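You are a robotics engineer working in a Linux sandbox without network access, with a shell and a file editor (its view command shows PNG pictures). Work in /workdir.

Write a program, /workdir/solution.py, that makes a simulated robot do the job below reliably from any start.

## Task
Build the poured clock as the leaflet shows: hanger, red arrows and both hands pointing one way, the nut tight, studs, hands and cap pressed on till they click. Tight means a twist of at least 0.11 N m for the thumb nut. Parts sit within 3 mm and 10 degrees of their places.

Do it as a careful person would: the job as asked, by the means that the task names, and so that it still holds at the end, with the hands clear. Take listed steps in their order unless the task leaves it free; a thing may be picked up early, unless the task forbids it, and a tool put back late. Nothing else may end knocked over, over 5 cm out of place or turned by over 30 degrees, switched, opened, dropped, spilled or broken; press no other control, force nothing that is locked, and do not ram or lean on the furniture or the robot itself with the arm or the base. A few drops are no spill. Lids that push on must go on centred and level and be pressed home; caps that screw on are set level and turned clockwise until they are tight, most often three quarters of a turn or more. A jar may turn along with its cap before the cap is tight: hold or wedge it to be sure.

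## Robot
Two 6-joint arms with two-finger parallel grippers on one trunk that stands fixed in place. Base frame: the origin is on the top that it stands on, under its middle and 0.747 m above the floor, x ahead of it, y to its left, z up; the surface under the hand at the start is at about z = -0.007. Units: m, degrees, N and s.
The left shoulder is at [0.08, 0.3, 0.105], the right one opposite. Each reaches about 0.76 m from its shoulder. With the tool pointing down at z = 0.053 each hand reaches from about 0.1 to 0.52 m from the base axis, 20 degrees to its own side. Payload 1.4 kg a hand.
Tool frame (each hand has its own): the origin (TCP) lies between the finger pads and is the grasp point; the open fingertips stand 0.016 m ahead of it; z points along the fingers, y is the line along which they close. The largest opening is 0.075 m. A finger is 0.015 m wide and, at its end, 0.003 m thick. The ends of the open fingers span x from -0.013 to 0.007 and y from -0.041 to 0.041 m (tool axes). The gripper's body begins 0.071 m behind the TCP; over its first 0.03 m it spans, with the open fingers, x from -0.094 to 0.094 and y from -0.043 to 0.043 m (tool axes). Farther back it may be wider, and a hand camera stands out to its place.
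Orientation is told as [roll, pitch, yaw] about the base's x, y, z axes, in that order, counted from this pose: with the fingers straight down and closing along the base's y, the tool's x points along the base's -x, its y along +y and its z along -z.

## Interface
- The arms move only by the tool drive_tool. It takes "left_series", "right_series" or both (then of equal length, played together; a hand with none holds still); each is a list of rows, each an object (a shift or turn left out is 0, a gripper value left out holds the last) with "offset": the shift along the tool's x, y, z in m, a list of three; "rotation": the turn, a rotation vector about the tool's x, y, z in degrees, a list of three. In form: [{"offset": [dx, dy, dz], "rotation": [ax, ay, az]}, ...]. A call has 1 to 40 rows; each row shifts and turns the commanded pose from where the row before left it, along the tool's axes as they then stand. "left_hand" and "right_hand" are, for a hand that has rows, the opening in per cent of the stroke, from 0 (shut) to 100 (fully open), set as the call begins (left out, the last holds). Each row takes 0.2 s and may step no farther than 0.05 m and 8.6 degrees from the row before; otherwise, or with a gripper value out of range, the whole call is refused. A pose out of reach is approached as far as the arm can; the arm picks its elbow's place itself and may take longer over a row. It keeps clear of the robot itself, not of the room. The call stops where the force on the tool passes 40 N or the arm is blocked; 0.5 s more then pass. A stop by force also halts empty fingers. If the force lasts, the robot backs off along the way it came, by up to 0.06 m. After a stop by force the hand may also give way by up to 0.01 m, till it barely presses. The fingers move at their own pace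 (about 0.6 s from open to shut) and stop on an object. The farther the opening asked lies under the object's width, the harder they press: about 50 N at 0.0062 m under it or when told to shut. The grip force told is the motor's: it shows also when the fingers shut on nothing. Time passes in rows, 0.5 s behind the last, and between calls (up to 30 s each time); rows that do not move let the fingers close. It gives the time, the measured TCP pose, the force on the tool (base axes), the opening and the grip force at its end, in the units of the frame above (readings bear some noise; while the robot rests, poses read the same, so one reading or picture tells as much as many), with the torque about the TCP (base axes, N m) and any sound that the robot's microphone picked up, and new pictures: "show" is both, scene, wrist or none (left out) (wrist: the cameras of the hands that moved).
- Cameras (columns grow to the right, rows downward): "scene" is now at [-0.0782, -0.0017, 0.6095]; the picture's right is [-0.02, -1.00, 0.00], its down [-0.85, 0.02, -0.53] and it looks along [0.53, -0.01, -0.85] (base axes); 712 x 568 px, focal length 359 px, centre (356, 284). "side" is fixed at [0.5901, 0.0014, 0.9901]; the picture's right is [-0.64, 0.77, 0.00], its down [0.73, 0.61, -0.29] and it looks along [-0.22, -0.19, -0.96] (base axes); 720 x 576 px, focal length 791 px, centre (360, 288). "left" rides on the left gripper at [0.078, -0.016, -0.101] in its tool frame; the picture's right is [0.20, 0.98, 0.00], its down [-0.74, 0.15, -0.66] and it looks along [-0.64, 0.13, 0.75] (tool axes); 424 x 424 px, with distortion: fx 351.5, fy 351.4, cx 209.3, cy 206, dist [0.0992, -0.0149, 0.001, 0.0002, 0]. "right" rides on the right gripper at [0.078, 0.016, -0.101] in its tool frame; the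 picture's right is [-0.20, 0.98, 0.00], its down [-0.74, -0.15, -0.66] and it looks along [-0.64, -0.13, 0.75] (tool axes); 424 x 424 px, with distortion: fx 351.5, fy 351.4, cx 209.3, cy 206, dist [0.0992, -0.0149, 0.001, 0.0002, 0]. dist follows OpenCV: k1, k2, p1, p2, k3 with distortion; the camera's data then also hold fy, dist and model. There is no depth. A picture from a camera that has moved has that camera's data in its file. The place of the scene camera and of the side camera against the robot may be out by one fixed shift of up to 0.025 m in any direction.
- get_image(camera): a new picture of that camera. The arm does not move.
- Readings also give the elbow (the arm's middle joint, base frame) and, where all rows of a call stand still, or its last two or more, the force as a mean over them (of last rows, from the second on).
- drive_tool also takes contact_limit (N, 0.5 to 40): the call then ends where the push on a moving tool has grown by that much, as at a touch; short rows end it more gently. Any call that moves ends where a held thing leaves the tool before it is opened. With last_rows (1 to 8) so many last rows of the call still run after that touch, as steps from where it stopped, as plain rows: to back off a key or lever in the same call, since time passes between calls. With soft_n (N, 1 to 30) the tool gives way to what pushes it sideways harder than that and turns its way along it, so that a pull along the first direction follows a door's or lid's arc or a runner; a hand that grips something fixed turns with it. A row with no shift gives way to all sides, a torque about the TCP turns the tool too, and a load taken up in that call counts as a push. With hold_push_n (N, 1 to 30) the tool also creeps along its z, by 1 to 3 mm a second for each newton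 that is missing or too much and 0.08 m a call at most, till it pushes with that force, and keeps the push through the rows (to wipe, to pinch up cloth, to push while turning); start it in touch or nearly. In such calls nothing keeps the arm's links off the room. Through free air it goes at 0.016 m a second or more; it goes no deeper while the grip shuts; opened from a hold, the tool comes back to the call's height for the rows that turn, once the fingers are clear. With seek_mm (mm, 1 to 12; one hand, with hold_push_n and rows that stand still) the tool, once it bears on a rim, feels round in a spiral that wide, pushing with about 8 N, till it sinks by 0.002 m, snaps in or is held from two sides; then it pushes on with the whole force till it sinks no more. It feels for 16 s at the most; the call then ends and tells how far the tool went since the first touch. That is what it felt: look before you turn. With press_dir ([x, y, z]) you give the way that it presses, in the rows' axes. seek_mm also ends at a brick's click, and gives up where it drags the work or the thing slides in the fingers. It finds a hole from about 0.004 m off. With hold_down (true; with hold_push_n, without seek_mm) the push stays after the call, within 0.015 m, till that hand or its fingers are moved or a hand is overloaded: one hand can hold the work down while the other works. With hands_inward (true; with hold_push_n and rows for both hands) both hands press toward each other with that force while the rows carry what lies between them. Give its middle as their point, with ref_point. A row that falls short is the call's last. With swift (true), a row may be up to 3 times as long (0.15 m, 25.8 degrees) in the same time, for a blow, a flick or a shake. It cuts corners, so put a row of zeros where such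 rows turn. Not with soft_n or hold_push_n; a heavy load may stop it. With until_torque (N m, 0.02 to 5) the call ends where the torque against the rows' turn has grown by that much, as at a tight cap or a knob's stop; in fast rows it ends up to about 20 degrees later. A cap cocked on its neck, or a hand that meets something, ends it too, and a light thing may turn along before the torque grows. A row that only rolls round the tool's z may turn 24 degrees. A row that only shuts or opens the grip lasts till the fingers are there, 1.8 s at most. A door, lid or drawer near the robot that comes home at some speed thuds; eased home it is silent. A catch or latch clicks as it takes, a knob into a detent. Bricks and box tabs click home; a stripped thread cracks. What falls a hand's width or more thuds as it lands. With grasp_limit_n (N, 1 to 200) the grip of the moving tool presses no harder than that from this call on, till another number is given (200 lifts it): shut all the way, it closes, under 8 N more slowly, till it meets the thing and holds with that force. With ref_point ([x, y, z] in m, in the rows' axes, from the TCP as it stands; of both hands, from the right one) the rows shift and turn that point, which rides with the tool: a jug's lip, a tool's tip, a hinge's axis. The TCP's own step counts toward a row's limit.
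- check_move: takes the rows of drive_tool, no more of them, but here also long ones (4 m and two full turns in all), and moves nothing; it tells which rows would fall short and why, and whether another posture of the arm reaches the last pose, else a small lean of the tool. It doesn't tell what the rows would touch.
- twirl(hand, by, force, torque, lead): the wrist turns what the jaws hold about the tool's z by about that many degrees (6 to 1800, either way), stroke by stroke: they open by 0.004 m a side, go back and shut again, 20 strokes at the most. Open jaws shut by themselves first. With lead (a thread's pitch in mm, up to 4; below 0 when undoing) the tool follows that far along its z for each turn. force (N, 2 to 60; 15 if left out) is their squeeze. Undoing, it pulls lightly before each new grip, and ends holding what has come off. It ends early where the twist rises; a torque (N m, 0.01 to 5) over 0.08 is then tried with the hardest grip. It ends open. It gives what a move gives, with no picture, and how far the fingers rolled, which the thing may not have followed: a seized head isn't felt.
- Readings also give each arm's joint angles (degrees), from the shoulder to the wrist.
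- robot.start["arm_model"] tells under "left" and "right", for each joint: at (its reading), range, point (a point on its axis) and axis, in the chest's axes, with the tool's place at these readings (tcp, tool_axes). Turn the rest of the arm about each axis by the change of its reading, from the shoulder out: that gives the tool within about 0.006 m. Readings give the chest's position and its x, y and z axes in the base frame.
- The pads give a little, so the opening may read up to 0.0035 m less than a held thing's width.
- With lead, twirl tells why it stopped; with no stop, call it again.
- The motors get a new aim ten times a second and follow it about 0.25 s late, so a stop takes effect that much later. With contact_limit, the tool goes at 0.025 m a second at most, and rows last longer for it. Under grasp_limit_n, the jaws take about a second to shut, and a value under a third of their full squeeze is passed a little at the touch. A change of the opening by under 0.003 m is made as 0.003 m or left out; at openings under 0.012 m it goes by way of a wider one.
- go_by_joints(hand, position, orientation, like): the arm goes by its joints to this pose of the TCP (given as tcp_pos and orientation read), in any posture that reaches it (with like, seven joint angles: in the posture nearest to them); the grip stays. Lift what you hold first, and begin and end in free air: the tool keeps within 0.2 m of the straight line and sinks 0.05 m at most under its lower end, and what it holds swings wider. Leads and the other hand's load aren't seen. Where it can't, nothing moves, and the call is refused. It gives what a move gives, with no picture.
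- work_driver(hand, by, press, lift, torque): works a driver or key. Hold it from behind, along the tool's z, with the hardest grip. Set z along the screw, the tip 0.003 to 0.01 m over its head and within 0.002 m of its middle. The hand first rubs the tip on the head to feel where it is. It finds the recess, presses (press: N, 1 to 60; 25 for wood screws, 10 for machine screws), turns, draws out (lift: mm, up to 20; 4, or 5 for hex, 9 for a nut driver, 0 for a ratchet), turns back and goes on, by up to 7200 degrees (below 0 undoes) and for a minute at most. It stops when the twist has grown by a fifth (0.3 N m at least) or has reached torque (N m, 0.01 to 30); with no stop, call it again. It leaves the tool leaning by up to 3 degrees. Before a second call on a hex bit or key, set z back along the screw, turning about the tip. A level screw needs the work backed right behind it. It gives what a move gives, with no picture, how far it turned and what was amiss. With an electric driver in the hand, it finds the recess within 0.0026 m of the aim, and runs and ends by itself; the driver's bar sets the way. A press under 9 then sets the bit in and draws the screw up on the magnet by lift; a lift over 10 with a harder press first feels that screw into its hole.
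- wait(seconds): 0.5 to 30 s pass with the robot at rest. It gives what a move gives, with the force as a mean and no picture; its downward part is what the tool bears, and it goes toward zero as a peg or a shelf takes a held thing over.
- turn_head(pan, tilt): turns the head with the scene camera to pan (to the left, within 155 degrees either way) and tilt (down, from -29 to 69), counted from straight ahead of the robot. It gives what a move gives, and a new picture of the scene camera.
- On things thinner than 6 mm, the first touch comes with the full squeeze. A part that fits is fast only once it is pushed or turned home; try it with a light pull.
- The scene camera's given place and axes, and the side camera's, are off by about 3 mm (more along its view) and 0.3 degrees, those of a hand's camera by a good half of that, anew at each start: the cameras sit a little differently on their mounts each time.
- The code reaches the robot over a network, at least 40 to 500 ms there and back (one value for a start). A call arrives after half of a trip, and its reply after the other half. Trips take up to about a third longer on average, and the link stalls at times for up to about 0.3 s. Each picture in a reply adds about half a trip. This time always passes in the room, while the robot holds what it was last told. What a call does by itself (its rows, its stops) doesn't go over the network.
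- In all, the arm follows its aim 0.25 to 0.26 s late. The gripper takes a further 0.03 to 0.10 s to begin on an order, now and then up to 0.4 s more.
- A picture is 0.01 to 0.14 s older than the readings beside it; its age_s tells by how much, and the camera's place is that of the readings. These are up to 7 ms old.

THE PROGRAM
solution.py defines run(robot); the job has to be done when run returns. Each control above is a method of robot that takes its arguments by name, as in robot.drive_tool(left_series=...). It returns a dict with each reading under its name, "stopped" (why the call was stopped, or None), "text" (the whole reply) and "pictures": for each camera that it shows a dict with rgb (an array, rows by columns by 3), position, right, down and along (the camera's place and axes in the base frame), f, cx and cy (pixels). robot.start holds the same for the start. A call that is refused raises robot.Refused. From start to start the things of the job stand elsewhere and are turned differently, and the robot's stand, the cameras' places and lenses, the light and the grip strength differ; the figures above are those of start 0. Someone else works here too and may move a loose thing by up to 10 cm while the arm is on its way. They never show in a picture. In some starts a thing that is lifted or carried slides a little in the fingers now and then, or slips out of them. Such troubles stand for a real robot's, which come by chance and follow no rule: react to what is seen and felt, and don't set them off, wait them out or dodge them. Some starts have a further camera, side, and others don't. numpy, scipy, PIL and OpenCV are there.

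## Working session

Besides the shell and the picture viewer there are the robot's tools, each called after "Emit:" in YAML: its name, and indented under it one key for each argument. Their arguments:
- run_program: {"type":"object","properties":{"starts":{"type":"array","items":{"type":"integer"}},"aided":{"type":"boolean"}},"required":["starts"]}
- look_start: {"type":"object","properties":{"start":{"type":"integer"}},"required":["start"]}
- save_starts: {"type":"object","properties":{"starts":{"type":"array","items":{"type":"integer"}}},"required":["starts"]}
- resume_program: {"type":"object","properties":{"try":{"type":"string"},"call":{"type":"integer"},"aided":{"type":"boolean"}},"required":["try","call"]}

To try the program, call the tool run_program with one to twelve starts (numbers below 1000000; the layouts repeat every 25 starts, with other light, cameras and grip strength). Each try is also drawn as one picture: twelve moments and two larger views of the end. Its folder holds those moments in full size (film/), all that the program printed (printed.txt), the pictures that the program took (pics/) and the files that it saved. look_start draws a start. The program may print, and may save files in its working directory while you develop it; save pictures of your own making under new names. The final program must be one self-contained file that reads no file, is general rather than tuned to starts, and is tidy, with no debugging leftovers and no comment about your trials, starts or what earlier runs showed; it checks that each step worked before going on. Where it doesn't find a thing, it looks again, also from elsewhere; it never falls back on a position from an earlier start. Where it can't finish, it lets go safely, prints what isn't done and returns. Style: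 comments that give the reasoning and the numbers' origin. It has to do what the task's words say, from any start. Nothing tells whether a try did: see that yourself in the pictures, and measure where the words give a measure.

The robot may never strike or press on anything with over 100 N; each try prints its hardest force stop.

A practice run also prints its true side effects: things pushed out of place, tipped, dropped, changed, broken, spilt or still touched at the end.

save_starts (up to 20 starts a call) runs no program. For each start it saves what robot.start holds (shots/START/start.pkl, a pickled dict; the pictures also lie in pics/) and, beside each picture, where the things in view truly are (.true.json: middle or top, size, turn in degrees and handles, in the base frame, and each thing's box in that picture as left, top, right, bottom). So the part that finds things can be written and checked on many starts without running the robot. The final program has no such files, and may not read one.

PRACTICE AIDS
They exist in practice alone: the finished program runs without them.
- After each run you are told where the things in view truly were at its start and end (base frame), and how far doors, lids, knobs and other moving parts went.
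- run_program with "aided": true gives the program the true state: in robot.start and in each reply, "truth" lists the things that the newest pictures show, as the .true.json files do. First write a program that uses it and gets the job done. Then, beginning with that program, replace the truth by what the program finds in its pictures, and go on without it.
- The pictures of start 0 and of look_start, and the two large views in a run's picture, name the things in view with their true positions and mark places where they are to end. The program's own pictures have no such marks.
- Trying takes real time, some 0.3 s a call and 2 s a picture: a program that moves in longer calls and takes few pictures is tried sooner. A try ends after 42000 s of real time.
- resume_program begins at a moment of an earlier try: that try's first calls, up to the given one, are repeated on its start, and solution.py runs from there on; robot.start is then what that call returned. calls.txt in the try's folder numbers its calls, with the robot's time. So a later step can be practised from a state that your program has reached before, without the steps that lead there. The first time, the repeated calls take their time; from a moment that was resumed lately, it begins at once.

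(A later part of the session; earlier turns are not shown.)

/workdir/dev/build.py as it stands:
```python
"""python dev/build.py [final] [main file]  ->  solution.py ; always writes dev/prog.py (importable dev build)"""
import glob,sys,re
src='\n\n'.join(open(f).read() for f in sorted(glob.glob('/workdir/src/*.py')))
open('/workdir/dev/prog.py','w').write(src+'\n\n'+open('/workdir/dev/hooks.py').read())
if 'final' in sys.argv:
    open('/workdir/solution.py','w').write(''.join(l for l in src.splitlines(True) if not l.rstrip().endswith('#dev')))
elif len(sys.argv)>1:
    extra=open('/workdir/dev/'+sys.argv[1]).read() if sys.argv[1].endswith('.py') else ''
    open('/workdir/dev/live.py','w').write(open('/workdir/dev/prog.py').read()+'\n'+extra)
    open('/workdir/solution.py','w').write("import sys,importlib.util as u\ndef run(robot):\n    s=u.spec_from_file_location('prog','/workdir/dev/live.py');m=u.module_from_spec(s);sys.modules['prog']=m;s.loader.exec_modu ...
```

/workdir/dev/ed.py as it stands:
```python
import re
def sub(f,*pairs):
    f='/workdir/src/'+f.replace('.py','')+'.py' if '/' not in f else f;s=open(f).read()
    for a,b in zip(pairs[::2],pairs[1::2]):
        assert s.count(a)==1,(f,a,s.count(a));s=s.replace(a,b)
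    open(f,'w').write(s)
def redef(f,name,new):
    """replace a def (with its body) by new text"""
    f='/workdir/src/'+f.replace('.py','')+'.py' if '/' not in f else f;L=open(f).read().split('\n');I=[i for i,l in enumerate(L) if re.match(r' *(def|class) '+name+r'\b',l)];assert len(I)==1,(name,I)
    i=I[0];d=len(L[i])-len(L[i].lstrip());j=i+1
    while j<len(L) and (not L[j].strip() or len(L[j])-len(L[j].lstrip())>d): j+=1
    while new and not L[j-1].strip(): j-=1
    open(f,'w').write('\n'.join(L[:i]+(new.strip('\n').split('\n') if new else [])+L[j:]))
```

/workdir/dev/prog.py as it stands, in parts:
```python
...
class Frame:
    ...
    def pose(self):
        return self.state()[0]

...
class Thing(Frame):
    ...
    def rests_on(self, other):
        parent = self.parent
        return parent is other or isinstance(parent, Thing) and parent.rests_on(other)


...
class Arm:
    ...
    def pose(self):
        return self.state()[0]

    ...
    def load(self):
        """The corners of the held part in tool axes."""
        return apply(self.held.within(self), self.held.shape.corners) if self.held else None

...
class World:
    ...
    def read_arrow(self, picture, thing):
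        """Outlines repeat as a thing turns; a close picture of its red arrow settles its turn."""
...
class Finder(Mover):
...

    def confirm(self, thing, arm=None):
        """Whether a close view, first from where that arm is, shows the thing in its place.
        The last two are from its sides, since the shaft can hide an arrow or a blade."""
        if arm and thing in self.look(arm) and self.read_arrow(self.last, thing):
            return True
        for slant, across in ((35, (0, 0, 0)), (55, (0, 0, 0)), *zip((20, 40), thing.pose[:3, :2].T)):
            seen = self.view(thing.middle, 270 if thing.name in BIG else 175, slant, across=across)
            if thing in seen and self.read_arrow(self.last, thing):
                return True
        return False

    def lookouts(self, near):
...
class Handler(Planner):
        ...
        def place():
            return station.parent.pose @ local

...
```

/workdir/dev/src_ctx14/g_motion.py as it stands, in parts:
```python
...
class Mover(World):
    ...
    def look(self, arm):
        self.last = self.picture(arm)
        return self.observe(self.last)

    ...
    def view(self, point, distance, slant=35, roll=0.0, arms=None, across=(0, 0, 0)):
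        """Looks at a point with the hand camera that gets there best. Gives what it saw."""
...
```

```bash
cd /workdir/dev; cp -r ../src src_ctx15; ./E <<'X'
from ed import *
sub('h_search','''    def confirm(self, thing, arm=None):
        """Whether a close view, first from where that arm is, shows the thing in its place.
        The last two are from its sides, since the shaft can hide an arrow or a blade."""
        if arm and thing in self.look(arm) and self.read_arrow(self.last, thing):
            return True
        for slant, across in ((35, (0, 0, 0)), (55, (0, 0, 0)), *zip((20, 40), thing.pose[:3, :2].T)):
            seen = self.view(thing.middle, 270 if thing.name in BIG else 175, slant, across=across)
            if thing in seen and self.read_arrow(self.last, thing):
                return True
        return False
''','''    def is_shown(self, thing, seen):
        """Whether the things just seen bear out where this one is. A begun clock speaks for
        the holder, which it hides and of which the leaflet has drawings."""
        if thing.name == "holder" and self.done:
            return any(other.name in BIG and other.rests_on(thing) for other in seen)
        return thing in seen and self.read_arrow(self.last, thing)

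    def confirm(self, thing, arm=None):
        """Whether a close view, first from where that arm is, shows the thing in its place.
        The last two are from its sides, since the shaft can hide an arrow or a blade."""
        if arm and self.is_shown(thing, self.look(arm)):
            return True
        distance, sides = 270 if thing.name in BIG else 175, thing.pose[:3, :2].T
        return any(self.is_shown(thing, self.view(thing.middle, distance, slant, across=across))
                   for slant, across in zip((35, 55, 20, 40), [*np.zeros((2, 3)), *sides]))
''')
X
cat ../src/g_motion.py | sed -n 130,220p; cat hooks.py | head -120
```

```text
            way = np.concatenate([np.linspace(a, b, 80) for a, b in zip(knots, knots[1:])])
            tools = arm.tool_at(way)
            # Rows may be 50 mm and 8.6 degrees long; count the way in a little less than that.
            swing = Rotation.from_matrix(np.swapaxes(tools[:-1, :3, :3], 1, 2) @ tools[1:, :3, :3])
            rows = np.r_[0, np.cumsum(np.maximum(norm(np.diff(tools[:, :3, 3], axis=0), axis=1) / 36,
                                                 swing.magnitude() / (7 * DEG)) + 1e-9)]
            crowding = relief.crowding(arm, tools[1::2], opening, load) @ np.diff(rows)[::2]
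            offers.append((crowding, way, rows))
        offers.sort(key=lambda offer: offer[0] + 0.025 * offer[2][-1])
        allowed = ((crowding, way, rows) for crowding, way, rows in offers if crowding < 1.2 * BLOCKED
                   and arm.allows(way[np.searchsorted(rows, np.linspace(min(0.5, rows[-1]), rows[-1], 30))]))
        crowding, way, rows = (clear := next(allowed, None)) or offers[0]
        log(f"  route crowding {crowding:.1f} rows {rows[-1]:.1f}") if crowding > 0.3 else 0  #dev
        steps = np.linspace(0, rows[-1], int(rows[-1]) + 2)[1:]
        return np.transpose([np.interp(steps, rows, angles) for angles in way.T]), bool(clear)

    @staticmethod
    def is_parked(arm):
        return abs(arm.aim - PARKED).max() < 2 * DEG

    def park(self, arm):
        if not self.is_parked(arm):
            arm.drive(self.route(arm, PARKED, arm.opening)[0])

    def make_way_for(self, arm):
        """Only one arm is out over the table at a time."""
        self.park(self.arms[arm.side > 0])

    def travel(self, arm, tool, opening=None):
        self.make_way_for(arm)
        goal = arm.joints_at(tool)
        if joint_room(goal) < -DEG:
            raise Trouble(f"a pose is out of the {arm.name} arm's reach")
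        for _ in range(2):
            way, clear = self.route(arm, goal, opening or arm.opening)
            if clear:
                arm.trim = np.zeros(6)
                arm.drive([*way, goal, goal], opening)
                return arm.resync()
            self.park(arm)
        raise NoWay(f"there is no clear way for the {arm.name} arm")

    def look(self, arm):
        self.last = self.picture(arm)
        return self.observe(self.last)

    def viewpoint(self, arm, point, distance, slant, roll, across):
        """Cost and pose of the tool that shows the point above the gap between the fingers,
        seen at about that slant from straight above, with the wrist rolled about so far, and
        with the line of sight square to the direction across."""
        sight = (arm.camera.local @ [0, -0.25 * distance, 0.97 * distance, 1])[:3]
        yaws, leans = grid(np.arange(0, 360, 10), np.arange(-25, 56, 8)).T * DEG
        # At the end of its reach, the hand looks down steeply only when it is rolled over.
        tools = leaning(yaws, leans) @ turn(Z, np.c_[[0, -112, 112]] * DEG)
        tools = shift(*point) @ tools.reshape(-1, 4, 4) @ shift(*-sight)
        joints = arm.joints_at(tools)
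        fine = joint_room(joints) > 4 * DEG
        if not fine.any():
            return np.inf, None
        tools, joints = tools[fine], joints[fine]
        # The arm may not be calibrated yet, so it must also be clear 20 mm lower down.
        relief = self.relief(arm)
        crowding = relief.crowding(arm, raised(tools, -20), STROKE, arm.load)
        sights = ((tools @ arm.camera.local)[:, :3, 3] - point) / distance
        if distance < 260:
            # A small thing should be seen down to its foot. From under 170 mm the fingers allow
            # only flat views; if those are barred, one from farther off is better.
            rays = point + sights[:, None] * np.c_[12:120:3] - [0, 0, 6]
            barred = (rays[..., Z] < relief.height(rays, 0)).any(1)
            crowding += barred * (BLOCKED if distance < 170 else 5)
        cost = (np.where(crowding >= BLOCKED, np.inf, 0.3 * crowding) + 0.5 * abs(joints[:, 4])
                + 2 * abs(np.arccos(sights[:, Z].clip(-1, 1)) - slant * DEG)
                + 0.5 * abs(joints[:, 5] - roll * DEG) + 6 * (sights @ across) ** 2
                + np.interp(joints[:, 2] / DEG, (22, 32), (0.5, 0))
                + np.interp(joint_room(joints) / DEG, (4, 9), (0.5, 0)))
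        return cost.min(), tools[cost.argmin()]

    def view(self, point, distance, slant=35, roll=0.0, arms=None, across=(0, 0, 0)):
        """Looks at a point with the hand camera that gets there best. Gives what it saw."""
        self.last = None
        for farther in (0, 30, 70, 150, 260) if distance < 350 else (0, -50, -100, -160):
            offers = [(*self.viewpoint(arm, point, distance + farther, slant, roll, across), arm)
                      for arm in arms or self.arms]
            # An arm that is out already is sooner there; one that holds a part sees less.
            cost, tool, arm = min(offers, key=lambda offer: offer[0] + 2 * bool(offer[2].held)
                                  + 0.4 * self.is_parked(offer[2]))
            if cost < np.inf:
                with contextlib.suppress(NoWay):
                    self.travel(arm, tool, None if arm.held else STROKE)
                    return self.look(arm)
        return set()
# ---- dev hooks
import pickle,os,time,json,traceback,sys
np.set_printoptions(suppress=True,linewidth=200,precision=2)
cv2.setNumThreads(1)
class DEV: out=None;save=False;npic=0;last=None;ov=None;truth={};robot=None;line='';patience=3;F=12;until=None;t0=time.time()
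def log(*a):
    flush_picture()
    if DEV.out: print(*a,file=DEV.out,flush=True)
def flush_picture():
    if DEV.line and DEV.out: print(f'   p{DEV.npic}:'+DEV.line,file=DEV.out,flush=True)
    if DEV.line and DEV.save and DEV.ov is not None: cv2.imwrite(f'ov/{DEV.npic:03d}.jpg',DEV.ov,[cv2.IMWRITE_JPEG_QUALITY,88])
    DEV.line=''
def log_picture(world,picture):
    if picture is DEV.last: return
    flush_picture();DEV.last=picture;DEV.npic+=1;DEV.line=' '
    DEV.ov=cv2.resize(picture.rgb[...,::-1],None,fx=2,fy=2,interpolation=cv2.INTER_CUBIC)
    if DEV.save:
        os.makedirs('ov',exist_ok=True);arm=[a for a in world.arms if a.camera is picture.camera]
        pickle.dump((world,arm[0] if arm else None,DEV.robot.data[id(picture.rgb)]),open(f'ov/{DEV.npic:03d}.pkl','wb'))
def log_fit(picture,outline,share,colour,merit,mean,cov):
    t=outline.thing;d=t.belief.mean-mean;s=np.sqrt(np.diag(cov))+1e-9;m=np.sqrt(abs((d/s)@np.linalg.solve(cov/np.outer(s,s)+1e-9*np.eye(len(d)),d/s)))
    DEV.line+=f" {t.name[:4]}{'' if merit else '!'}({len(outline.edges)} {share:.2f} {colour:.1f} m{m:.1f})"
    if DEV.ov is not None and picture is DEV.last:
        for u in outline.trace(t.within(picture.camera))[0]:
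            if abs(u).max()<2000: cv2.circle(DEV.ov,tuple(np.round(((u+.5)*2-.5)*16).astype(int)),13,(0,255,0) if merit else (255,0,255),-1,cv2.LINE_AA,4)
def extras(r): return {k:v for k,v in r.items() if not k.startswith(('left_','right_','chest','head','left j','right j')) and k not in('stopped','text','time','truth','pictures')}
def log_move(arm,n,options,r):
    if DEV.save:
        with open('moves.pkl','ab') as f: pickle.dump(dict(n=DEV.robot.n,rows=n,side=arm.side,aim=arm.aim,slack=arm.slack,cmd=joints_for(arm.side,arm.command),q=arm.joints,F=r[arm.name+'_ft_force'],T=r[arm.name+'_wrist_torque'],trim=arm.trim,t=r['time'],stopped=r['stopped']),f)
    o={k:v for k,v in options.items() if k!='show'}
    log(f"  c{DEV.robot.n} {arm.name[0]} {n}r at",arm.pose[:3,3].round(1),'lag',(arm.command[:3,3]-arm.reading[:3,3]).round(1),'F',np.array(r[arm.name+'_ft_force']).round(0),f'op {arm.opening:.1f}',o or '',r['stopped'] or '',extras(r) or '')
class Proxy:
    def __init__(s,r): s.r=r;s.start=r.start;s.Refused=r.Refused;s.n=0;s.data={};s.note(r.start)
    def __reduce__(s): return (the_robot,())
    def note(s,r):
        for p in (r.get('pictures') or {}).values(): s.data[id(p['rgb'])]=p
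        while len(s.data)>12: s.data.pop(next(iter(s.data)))
        if r.get('truth'): DEV.truth=r['truth']
    def __getattr__(s,k):
        f=getattr(s.r,k)
        def g(**a):
            s.n+=1;r=f(**a);s.note(r);return r
        return g
def the_robot(): return DEV.robot
def log_truth(*things):
    for t in things:
        c=[o for o in DEV.truth if o['name'].endswith(t.name)]
        if c:
            p=apply(t.pose,(t.shape.corners.min(0)+t.shape.corners.max(0))[None]/2)[0];o=min(c,key=lambda o:norm(np.array(o['centre'])*1e3-p))
            log('   TRUE',t.name,np.array(o['centre'])*1e3,'z',np.array(o['foot_top_z'])*1e3,'yaw',o['yaw'],'tilt',o.get('tilt'),'| est',p.round(1),f'yaw {yaw_of(t.pose)/DEG:.1f} tilt {tilt_of(t.pose)/DEG:.1f}')
def checkpoint(job,tag):
    log(f'== {tag} call {DEV.robot.n} real {time.time()-DEV.t0:.0f}s cpu {time.process_time():.0f}s')
    os.makedirs('ck',exist_ok=True);pickle.dump((job,DEV.npic),open(f'ck/{DEV.robot.n}.pkl','wb'))
def upgrade(job):
    for t in job.things: t.shape=SHAPES[t.name]
    job.__dict__.setdefault('pulled',False);job.__dict__.setdefault('sought',None)
    for o in [job]+job.arms: o.robot=DEV.robot
    if not hasattr(job,'walls'): job.walls=Relief(-np.inf);job.walls.heights[:,job.beyond_walls]=2000
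    return job
Relief.__getstate__=lambda s:np.packbits(s.heights>1000)
Relief.__setstate__=lambda s,b:setattr(s,'heights',np.float32(np.where(np.unpackbits(b).reshape(3,*Relief.SIZE),2000,-np.inf)))
def dev_run(robot):
    DEV.robot=Proxy(robot);DEV.out=open('log.txt','w');DEV.save=True;job=None
    if robot.start.get('time',1)>0.5:
        import types;sys.modules['ck']=types.SimpleNamespace(NoRobot=type('N',(),{}))
        tr,n=open('/workdir/dev/resume.txt').read().split();DEV.robot.n=int(n);job,DEV.npic=pickle.load(open(f'/workdir/runs/{tr}/ck/{n}.pkl','rb'))
        upgrade(job)
    try: main(DEV.robot,job)
    except Exception: log(traceback.format_exc());print("CRASH",traceback.format_exc()[-100:])
    log('end',DEV.robot.n,'calls',DEV.npic,'pictures',f'real {time.time()-DEV.t0:.0f}s cpu {time.process_time():.0f}s')
def main(robot,job):
    (job or Job(robot)).build()
Job.__getstate__=lambda s:{**s.__dict__,'last':None}
Thing.__getstate__=lambda s:{**s.__dict__,'shape':None}
```

```bash
cd /workdir/dev; grep -n -A18 "def is_shown" ../src/h_search.py; python build.py run; echo "081_start86 648" > resume.txt; cat ../solution.py | head -20
```

```text
79:    def is_shown(self, thing, seen):
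80-        """Whether the things just seen bear out where this one is. A begun clock speaks for
81-        the holder, which it hides and of which the leaflet has drawings."""
82-        if thing.name == "holder" and self.done:
83-            return any(other.name in BIG and other.rests_on(thing) for other in seen)
84-        return thing in seen and self.read_arrow(self.last, thing)
85-
86-    def confirm(self, thing, arm=None):
87-        """Whether a close view, first from where that arm is, shows the thing in its place.
88-        The last two are from its sides, since the shaft can hide an arrow or a blade."""
89-        if arm and self.is_shown(thing, self.look(arm)):
90-            return True
91-        distance, sides = 270 if thing.name in BIG else 175, thing.pose[:3, :2].T
92-        return any(self.is_shown(thing, self.view(thing.middle, distance, slant, across=across))
93-                   for slant, across in zip((35, 55, 20, 40), [*np.zeros((2, 3)), *sides]))
94-
95-    def lookouts(self, near):
96-        """Pictures from ever farther afield: round a point, by the head, all over the table."""
97-        views = [(near, distance, 30) for distance in (230, 400) if near is not None] + [None]
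import sys,importlib.util as u
def run(robot):
    s=u.spec_from_file_location('prog','/workdir/dev/live.py');m=u.module_from_spec(s);sys.modules['prog']=m;s.loader.exec_module(m);m.dev_run(robot)
```

Emit:
resume_program:
  try: "081_start86"
  call: 648
  aided: true

```text
start 86: the program ran to its end; ended at 1101 s after 102 calls; force stops 0; side effects: none; picture: runs/082_start86/film.png
truly, at the start (base frame, m): clock holder middle [0.383, 0.171, 0.008], turned -8.0 degrees; clock movement middle [0.212, 0.19, 0.02], turned 83.0 degrees; steel hanger middle [0.455, -0.069, 0.01], turned -94.0 degrees; rubber washer middle [0.316, -0.058, 0.011], turned 176.0 degrees; poured dial middle [0.346, 0.355, 0.029], turned -152.0 degrees; steel washer middle [0.312, -0.108, 0.01], turned 176.0 degrees; thumb nut middle [0.308, -0.158, 0.013], turned 176.0 degrees; hour stud middle [0.482, -0.26, -0.002], turned -77.0 degrees; hour stud middle [0.252, -0.191, -0.002], turned 128.0 degrees; hour stud middle [0.233, 0.076, -0.002], turned 81.0 degrees; hour stud middle [0.21, 0.032, -0.002], turned -116.0 degrees; hour hand middle [0.467, -0.135, 0.013], turned 86.0 degrees; minute hand middle [0.45, -0.184, 0.013], turned 86.0 degrees; red cap middle [0.261, 0.0, -0.003], turned 72.0 degrees; wooden puck middle [0.346, 0.355, 0.009], turned 168.0 degrees; parts board middle [0.396, -0.125, 0.004], turned -94.0 degrees
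truly, at the end (base frame, m): clock holder middle [0.383, 0.171, 0.008], turned -8.0 degrees; steel hanger middle [0.385, 0.182, 0.021], turned -6.0 degrees; rubber washer middle [0.383, 0.158, 0.023], turned -149.0 degrees; poured dial middle [0.382, 0.158, 0.027], turned -10.0 degrees; steel washer middle [0.382, 0.158, 0.03], turned -153.0 degrees; thumb nut middle [0.382, 0.158, 0.035], turned -138.0 degrees; hour stud middle [0.441, 0.148, 0.032], turned -38.0 degrees; hour stud middle [0.372, 0.099, 0.032], turned 108.0 degrees; hour stud middle [0.392, 0.217, 0.032], turned 119.0 degrees; hour stud middle [0.323, 0.169, 0.032], turned -76.0 degrees; hour hand middle [0.384, 0.174, 0.045], turned -7.0 degrees; minute hand middle [0.387, 0.188, 0.052], turned -9.0 degrees; red cap middle [0.382, 0.158, 0.061], turned 95.0 degrees; wooden puck middle [0.346, 0.355, 0.009], turned 168.0 degrees
The clock is built.
```

```bash
cd /workdir/dev; ./E <<'X'
import json,glob,os,numpy as np
for s in sorted(int(os.path.basename(p)) for p in glob.glob('/workdir/shots/*')):
    if s%25 in (9,17):
        seen={}
        for f in glob.glob(f'/workdir/shots/{s}/**/*.true.json',recursive=True):
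            d=json.load(open(f)); d=d if isinstance(d,list) else d.get('things',d)
            for o in d: seen[(o['name'],tuple(o['centre']))]=o
        out=[]
        for (n,c),o in seen.items():
            c=np.array(c)*1e3;r=min(np.hypot(c[0]-60,c[1]-y) for y in(300,-300))
            if r>600: out.append((n,c.round().tolist(),round(r),o.get('tilt')))
        print(s,len(seen),out)
X
grep -n "FAR" ../src/*.py; grep -n -A24 "def plan_scoop" ../src/i_planning.py
```

```text
9 16 [('steel washer', [650.0, 44.0, 13.0], 643, 0), ('thumb nut', [700.0, 48.0, 16.0], 688, 0), ('hour stud', [767.0, 88.0, 1.0], 738, 0), ('hour stud', [780.0, 20.0, 1.0], 773, 0), ('hour stud', [739.0, -33.0, 1.0], 730, 0), ('hour hand', [652.0, 201.0, 16.0], 600, 0), ('minute hand', [703.0, 191.0, 16.0], 652, 0), ('red cap', [602.0, -40.0, 0.0], 601, 0), ('parts board', [653.0, 129.0, 7.0], 617, 0)]
17 14 [('steel hanger', [685.0, 218.0, 17.0], 630, 0), ('rubber washer', [682.0, 79.0, 18.0], 660, 0), ('steel washer', [732.0, 78.0, 17.0], 708, 0), ('thumb nut', [782.0, 76.0, 20.0], 756, 0), ('hour stud', [829.0, 169.0, 13.0], 780, 0), ('hour stud', [641.0, 65.0, 5.0], 627, 0), ('hour hand', [751.0, 234.0, 19.0], 694, 0), ('minute hand', [801.0, 219.0, 19.0], 745, 0)]
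34 16 [('steel washer', [650.0, 44.0, 16.0], 643, 0), ('thumb nut', [700.0, 48.0, 19.0], 688, 0), ('hour stud', [767.0, 88.0, 4.0], 738, 0), ('hour stud', [780.0, 20.0, 4.0], 773, 0), ('hour stud', [739.0, -33.0, 4.0], 730, 0), ('hour hand', [652.0, 201.0, 19.0], 600, 0), ('minute hand', [703.0, 191.0, 19.0], 652, 0), ('red cap', [602.0, -40.0, 3.0], 601, 0)]
42 15 [('hour stud', [700.0, -396.0, 7.0], 647, 0), ('hour stud', [717.0, -476.0, -1.0], 680, 0), ('hour hand', [691.0, -295.0, 14.0], 631, 0), ('minute hand', [715.0, -341.0, 14.0], 656, 0), ('leaflet', [590.0, 14.0, 125.0], 602, 0)]
59 16 [('steel washer', [650.0, 44.0, 14.0], 643, 0), ('thumb nut', [700.0, 48.0, 17.0], 688, 0), ('hour stud', [767.0, 88.0, 2.0], 738, 0), ('hour stud', [780.0, 20.0, 2.0], 773, 0), ('hour stud', [739.0, -33.0, 2.0], 730, 0), ('hour hand', [652.0, 201.0, 17.0], 600, 0), ('minute hand', [703.0, 191.0, 17.0], 652, 0), ('red cap', [602.0, -40.0, 1.0], 601, 0)]
67 16 [('steel hanger', [685.0, 218.0, 18.0], 630, 0), ('rubber washer', [682.0, 79.0, 18.0], 660, 0), ('steel washer', [732.0, 78.0, 18.0], 708, 0), ('thumb nut', [782.0, 76.0, 21.0], 756, 0), ('hour stud', [829.0, 169.0, 14.0], 780, 0), ('hour stud', [641.0, 65.0, 6.0], 627, 0), ('hour stud', [898.0, 125.0, 6.0], 856, 0), ('hour hand', [751.0, 234.0, 20.0], 694, 0), ('minute hand', [801.0, 219.0, 20.0], 745, 0), ('red cap', [655.0, -84.0, 5.0], 633, 0)]
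84 16 []
92 16 [('steel hanger', [685.0, 218.0, 18.0], 630, 0), ('rubber washer', [682.0, 79.0, 19.0], 660, 0), ('steel washer', [732.0, 78.0, 18.0], 708, 0), ('thumb nut', [782.0, 76.0, 21.0], 756, 0), ('hour stud', [829.0, 169.0, 14.0], 780, 0), ('hour stud', [641.0, 65.0, 6.0], 627, 0), ('hour stud', [898.0, 125.0, 6.0], 856, 0), ('hour hand', [751.0, 234.0, 20.0], 694, 0), ('minute hand', [801.0, 219.0, 20.0], 745, 0), ('parts board', [744.0, 162.0, 12.0], 698, 0)]
109 16 [('steel washer', [650.0, 44.0, 15.0], 643, 0), ('thumb nut', [700.0, 48.0, 18.0], 688, 0), ('hour stud', [767.0, 88.0, 3.0], 738, 0), ('hour stud', [780.0, 20.0, 3.0], 773, 0), ('hour stud', [739.0, -33.0, 3.0], 730, 0), ('hour hand', [652.0, 201.0, 17.0], 600, 0), ('minute hand', [703.0, 191.0, 17.0], 652, 0), ('red cap', [602.0, -40.0, 2.0], 601, 0)]
117 15 [('hour stud', [700.0, -396.0, 9.0], 647, 0), ('hour stud', [717.0, -476.0, 1.0], 680, 0), ('hour hand', [691.0, -295.0, 16.0], 631, 0), ('minute hand', [715.0, -341.0, 16.0], 656, 0), ('leaflet', [590.0, 14.0, 127.0], 602, 0)]
142 16 [('steel hanger', [685.0, 218.0, 14.0], 630, 0), ('rubber washer', [682.0, 79.0, 15.0], 660, 0), ('steel washer', [732.0, 78.0, 15.0], 708, 0), ('thumb nut', [782.0, 76.0, 18.0], 756, 0), ('hour stud', [829.0, 169.0, 11.0], 780, 0), ('hour stud', [641.0, 65.0, 3.0], 627, 0), ('hour stud', [898.0, 125.0, 3.0], 856, 0), ('hour hand', [751.0, 234.0, 17.0], 694, 0), ('minute hand', [801.0, 219.0, 17.0], 745, 0), ('red cap', [655.0, -84.0, 2.0], 633, 0)]
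1009 16 [('steel washer', [650.0, 44.0, 14.0], 643, 0), ('thumb nut', [700.0, 48.0, 18.0], 688, 0), ('hour stud', [767.0, 88.0, 2.0], 738, 0), ('hour stud', [780.0, 20.0, 2.0], 773, 0), ('hour stud', [739.0, -33.0, 2.0], 730, 0), ('hour hand', [652.0, 201.0, 17.0], 600, 0), ('minute hand', [703.0, 191.0, 17.0], 652, 0), ('red cap', [602.0, -40.0, 2.0], 601, 0)]
1017 16 [('steel hanger', [685.0, 218.0, 18.0], 630, 0), ('rubber washer', [682.0, 79.0, 19.0], 660, 0), ('steel washer', [732.0, 78.0, 19.0], 708, 0), ('thumb nut', [782.0, 76.0, 22.0], 756, 0), ('hour stud', [829.0, 169.0, 15.0], 780, 0), ('hour stud', [641.0, 65.0, 7.0], 627, 0), ('hour stud', [898.0, 125.0, 7.0], 856, 0), ('hour hand', [751.0, 234.0, 21.0], 694, 0), ('minute hand', [801.0, 219.0, 21.0], 745, 0), ('red cap', [655.0, -84.0, 6.0], 633, 0)]
../src/i_planning.py:10:FAR = 655                               # from an arm's axis, where the usual grips grow unsure
../src/k_job.py:24:        far = all(norm(part.middle[:2] - each.axis) > FAR - 100 * awkward for each in self.arms)
245:    def plan_scoop(self, knob):
246-        """Far out, the camera looks so flatly that it tells a knob's distance poorly, and the
247-        hand may have to roll to reach it. So the knob is taken like a ball, however it lies, with
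248-        the lower finger down at its foot. Gives the arm and the grip, if there is one."""
249-        rolls, leans = grid(np.arange(-45, 46, 3), np.arange(-42, 58, 3)).T * DEG
250-        middle = apply(knob.pose, np.array([[0, 0, 9 if knob.name == "stud" else 5]]))[0]
251-        tools = shift(*middle) @ turn(Z, np.c_[0:360:6] * DEG) @ turn(X, rolls) @ pinch(0, leans)
252-        gap, foot = gap_for(knob.name), apply(knob.pose, knob.shape.corners)[:, Z].min()
253-        rise = foot + 1.3 - apply(tools, finger_points(gap)[:12])[..., Z].min(-1)
254-        tools[..., Z, 3] += rise
255-        # The pads widen backward, so too far is better than too short.
256-        tools[..., :2, 3] += tools[..., :2, Z] * np.clip(1 - rise / 2, 1, 3)[..., None]
257-        own = (rolls / (12 * DEG)) ** 2 + rise + 3 * abs(tools[..., :3, Y] @ knob.pose[:3, Z])
258-        costs = np.array([own + self.awkwardness(arm, self.relief(arm, [knob]), tools, gap, 10)
259-                          for arm in self.arms])
260-        side, way, tip = np.unravel_index(costs.argmin(), costs.shape)
261-        log("plan scoop", rolls[tip] / DEG, leans[tip] / DEG, rise[way, tip].round(1), costs.min().round(1))  #dev
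262-        return costs.min() < np.inf and (self.arms[side], inv(knob.pose) @ tools[way, tip])
263-
264-    def plan_pull(self, part):
265-        """The arm, its grip on the board's middle bar, and the clear way along the table that
266-        brings a part on the board nearest to it."""
267-        board = self.kit["board"]
268-        arm = min(self.arms, key=lambda arm: norm(part.pose[:2, 3] - arm.axis))
269-        inward = arm.axis - part.pose[:2, 3]
```

```bash
cd /workdir/src; cat a_base.py | sed -n 1,142p
```

```text
"""Builds the poured clock of the leaflet.

The arms are soft and their readings are some degrees out, while the parts fit within
tenths of a millimetre. So one Kalman filter keeps the errors of both arms and of the
cameras together with the poses of all things, and every picture updates it by fitting the
things' edges. Each part is brought over its seat by that filter, finds the last half
millimetre by touch, and is looked at again before the next one is taken.

Lengths are millimetres and angles radians, except at the robot's interface.
"""
import contextlib
import copy
import itertools
import re

import cv2
import numpy as np
from numpy.linalg import inv, norm
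from scipy.spatial import ConvexHull, QhullError
from scipy.spatial.transform import Rotation

DEG = np.pi / 180
X, Y, Z = range(3)


class Trouble(Exception):
    """A step did not work out; it may be tried again."""


class Stopped(Trouble):
    """The robot ended a move early."""


class NoWay(Trouble):
    """Something stands between an arm and its goal."""


# A degenerate fit or pose counts as a step gone wrong, too.
FAULTS = (Trouble, ValueError, IndexError, ArithmeticError, QhullError, cv2.error)


# ------------------------------------------------------------------ poses

def shift(x=0.0, y=0.0, z=0.0):
    pose = np.eye(4)
    pose[:3, 3] = x, y, z
    return pose


def turn(axis, angle):
    """The pose turned about one axis; an array of angles gives an array of poses."""
    pose = np.tile(np.eye(4), np.shape(angle) + (1, 1))
    a, b = (axis + 1) % 3, (axis + 2) % 3
    pose[..., a, a] = pose[..., b, b] = np.cos(angle)
    pose[..., b, a] = np.sin(angle)
    pose[..., a, b] = -np.sin(angle)
    return pose


def twist(six):
    """Shift and rotation vector as a pose."""
    six = np.asarray(six, float)
    pose = np.tile(np.eye(4), six.shape[:-1] + (1, 1))
    pose[..., :3, :3] = Rotation.from_rotvec(six[..., 3:]).as_matrix()
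    pose[..., :3, 3] = six[..., :3]
    return pose


def untwist(pose):
    return np.r_[pose[:3, 3], Rotation.from_matrix(pose[:3, :3]).as_rotvec()]


def apply(pose, points):
    return points @ np.swapaxes(pose[..., :3, :3], -1, -2) + pose[..., None, :3, 3]


def adjoint(pose):
    """Carries a small twist from the pose's own axes to the axes it is given in."""
    out = np.zeros((6, 6))
    out[:3, :3] = out[3:, 3:] = pose[:3, :3]
    out[:3, 3:] = np.cross(pose[:3, 3], pose[:3, :3].T).T
    return out


def yaw_of(pose):
    return np.arctan2(pose[1, 0] - pose[0, 1], pose[0, 0] + pose[1, 1])


def tilt_of(pose):
    return np.arccos(np.clip(pose[2, 2], -1, 1))


def upright(pose):
    """The pose with its tilt taken out."""
    return shift(*pose[:3, 3]) @ turn(Z, yaw_of(pose))


# ------------------------------------------------------------------ arm kinematics

# Offset and axis of each joint, and the joints' ranges, as in robot.start["arm_model"].
# The fingers stand 44 mm off the last joint's axis.
LINKS = [((60, 0, 105), Z), ((20, 0, 0), Y), ((0, 0, 264), Y),
         ((-60, 0, 245), Y), ((0, 0, 74), X), ((0, 0, 0), Z)]
TCP = np.array([44, 0, 166.2])
ARM_Y = 300
RANGES = DEG * np.array([[-148, -88, 2, -88, -88, -118], [148, 118, 175, 88, 88, 118]])
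STRAIGHT = np.arctan2(60, 245)          # the elbow's reading with the arm stretched out
STROKE = 75
DOWN = turn(Y, np.pi)                   # the tool's axes with the fingers straight down


def link_poses(side, joints):
    """Poses of the six links and of the tool; side is 1 for the left arm, -1 for the right."""
    pose, poses = shift(y=side * ARM_Y), []
    for k, (offset, axis) in enumerate(LINKS):
        pose = pose @ shift(*offset) @ turn(axis, joints[..., k])
        poses.append(pose)
    return poses + [pose @ shift(*TCP)]


def joints_for(side, tool):
    """Closed-form joint angles with the elbow up; NaN where a pose is out of reach."""
    wrist = tool[..., :3, 3] - tool[..., :3, :3] @ TCP - LINKS[0][0] - [0, side * ARM_Y, 0]
    swivel = np.arctan2(wrist[..., 1], wrist[..., 0])
    hand = turn(Z, -swivel) @ tool
    pitch = np.arctan2(hand[..., 0, 2], hand[..., 2, 2]) % (2 * np.pi)
    out = norm(wrist[..., :2], axis=-1) - 20 - 74 * np.sin(pitch)
    up = wrist[..., 2] - 74 * np.cos(pitch)
    upper, fore = 264, np.hypot(245, 60)
    cosine = (out ** 2 + up ** 2 - upper ** 2 - fore ** 2) / (2 * upper * fore)
    bend = np.arccos(np.where(abs(cosine) < 1.004, np.clip(cosine, -1, 1), np.nan))
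    shoulder = np.arctan2(out, up) - np.arctan2(fore * np.sin(bend), upper + fore * cosine)
    elbow = bend + STRAIGHT
    return np.stack([swivel, shoulder, elbow, pitch - shoulder - elbow,
                     np.arcsin(np.clip(-hand[..., 1, 2], -1, 1)),
                     np.arctan2(hand[..., 1, 0], hand[..., 1, 1])], -1)


def joint_room(joints):
    """How far the joint nearest to its end stop is from it; negative if out of reach."""
    room = np.minimum(joints - RANGES[0], RANGES[1] - joints).min(-1)
    return np.nan_to_num(room, nan=-1.0)
```

```bash
cd /workdir/dev; python build.py final && python lint.py; cp ../solution.py final_v3.py; awk 'length>100' ../solution.py | wc -l; awk 'length>110' ../solution.py; cat lint.py | head -30; python build.py run
```

```text
unused globals ['_', 'run']
unused methods []
attrs never read []
unknown attrs ['copy']
2685 lines; >110: [1705, 1777, 2300, 2552, 2612] ; >100: 50
50
                        and (size > 0.35 or self.support(point, thing)[0] is not self.kit["dial"])):   # its pattern
            favours += [np.interp(local[Z, Z], (-1, -0.9, 0.9, 1), (0.08, 0, 0, 0.12)) for _, local, _ in choices]
                part.hand_over(arm, inv(part.pose) @ shift(*miss * sight[Z] * sight / (sight @ sight)) @ part.pose)
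        if awkward and part.parent is self.kit["board"] and not self.pulled and (pull := self.plan_pull(part)):
                        if abs(arm.pose[Z, Y]) > 0.7 and norm(self.kit["dial"].middle - arm.pose[:3, 3]) < 100:
# undefined globals, unused names, unknown attributes, long lines
import ast, builtins, symtable, sys, re
src=open(sys.argv[1] if len(sys.argv)>1 else '/workdir/solution.py').read()
top=symtable.symtable(src,'s','exec')
defined={s.get_name() for s in top.get_symbols() if s.is_assigned() or s.is_imported() or s.is_namespace()}
used=set()
def walk(t):
    for s in t.get_symbols():
        n=s.get_name()
        if s.is_referenced() and (s.is_global() or t is top):
            used.add(n)
            if n not in defined and not hasattr(builtins,n): print('UNDEFINED',n,'in',t.get_name(),t.get_lineno())
    for c in t.get_children(): walk(c)
walk(top)
print('unused globals',sorted(defined-used))
tree=ast.parse(src)
for f in ast.walk(tree):
    if isinstance(f,ast.FunctionDef):
        st={n.id for n in ast.walk(f) if isinstance(n,ast.Name) and isinstance(n.ctx,ast.Store)}|{a.arg for a in f.args.args}
        ld={n.id for n in ast.walk(f) if isinstance(n,ast.Name) and isinstance(n.ctx,ast.Load)}
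        u=st-ld-{'_','self'}
        if u: print('unused local',f.name,u)
attrs_ld={n.attr for n in ast.walk(tree) if isinstance(n,ast.Attribute) and isinstance(n.ctx,ast.Load)}
attrs_st={n.attr for n in ast.walk(tree) if isinstance(n,ast.Attribute) and isinstance(n.ctx,ast.Store)}
meths={f.name for c in ast.walk(tree) if isinstance(c,ast.ClassDef) for f in c.body if isinstance(f,ast.FunctionDef)}
cattr={t.id for c in ast.walk(tree) if isinstance(c,ast.ClassDef) for f in c.body if isinstance(f,ast.Assign) for tt in f.targets for t in ast.walk(tt) if isinstance(t,ast.Name)}
print('unused methods',sorted(m for m in meths-attrs_ld if not m.startswith('__')))
print('attrs never read',sorted(attrs_st-attrs_ld))
selfld={n.attr for n in ast.walk(tree) if isinstance(n,ast.Attribute) and isinstance(n.ctx,ast.Load) and isinstance(n.value,ast.Name) and n.value.id in('self','arm','part','thing','picture','relief','station','seat','knob')}
print('unknown attrs',sorted(selfld-attrs_st-meths-cattr))
```

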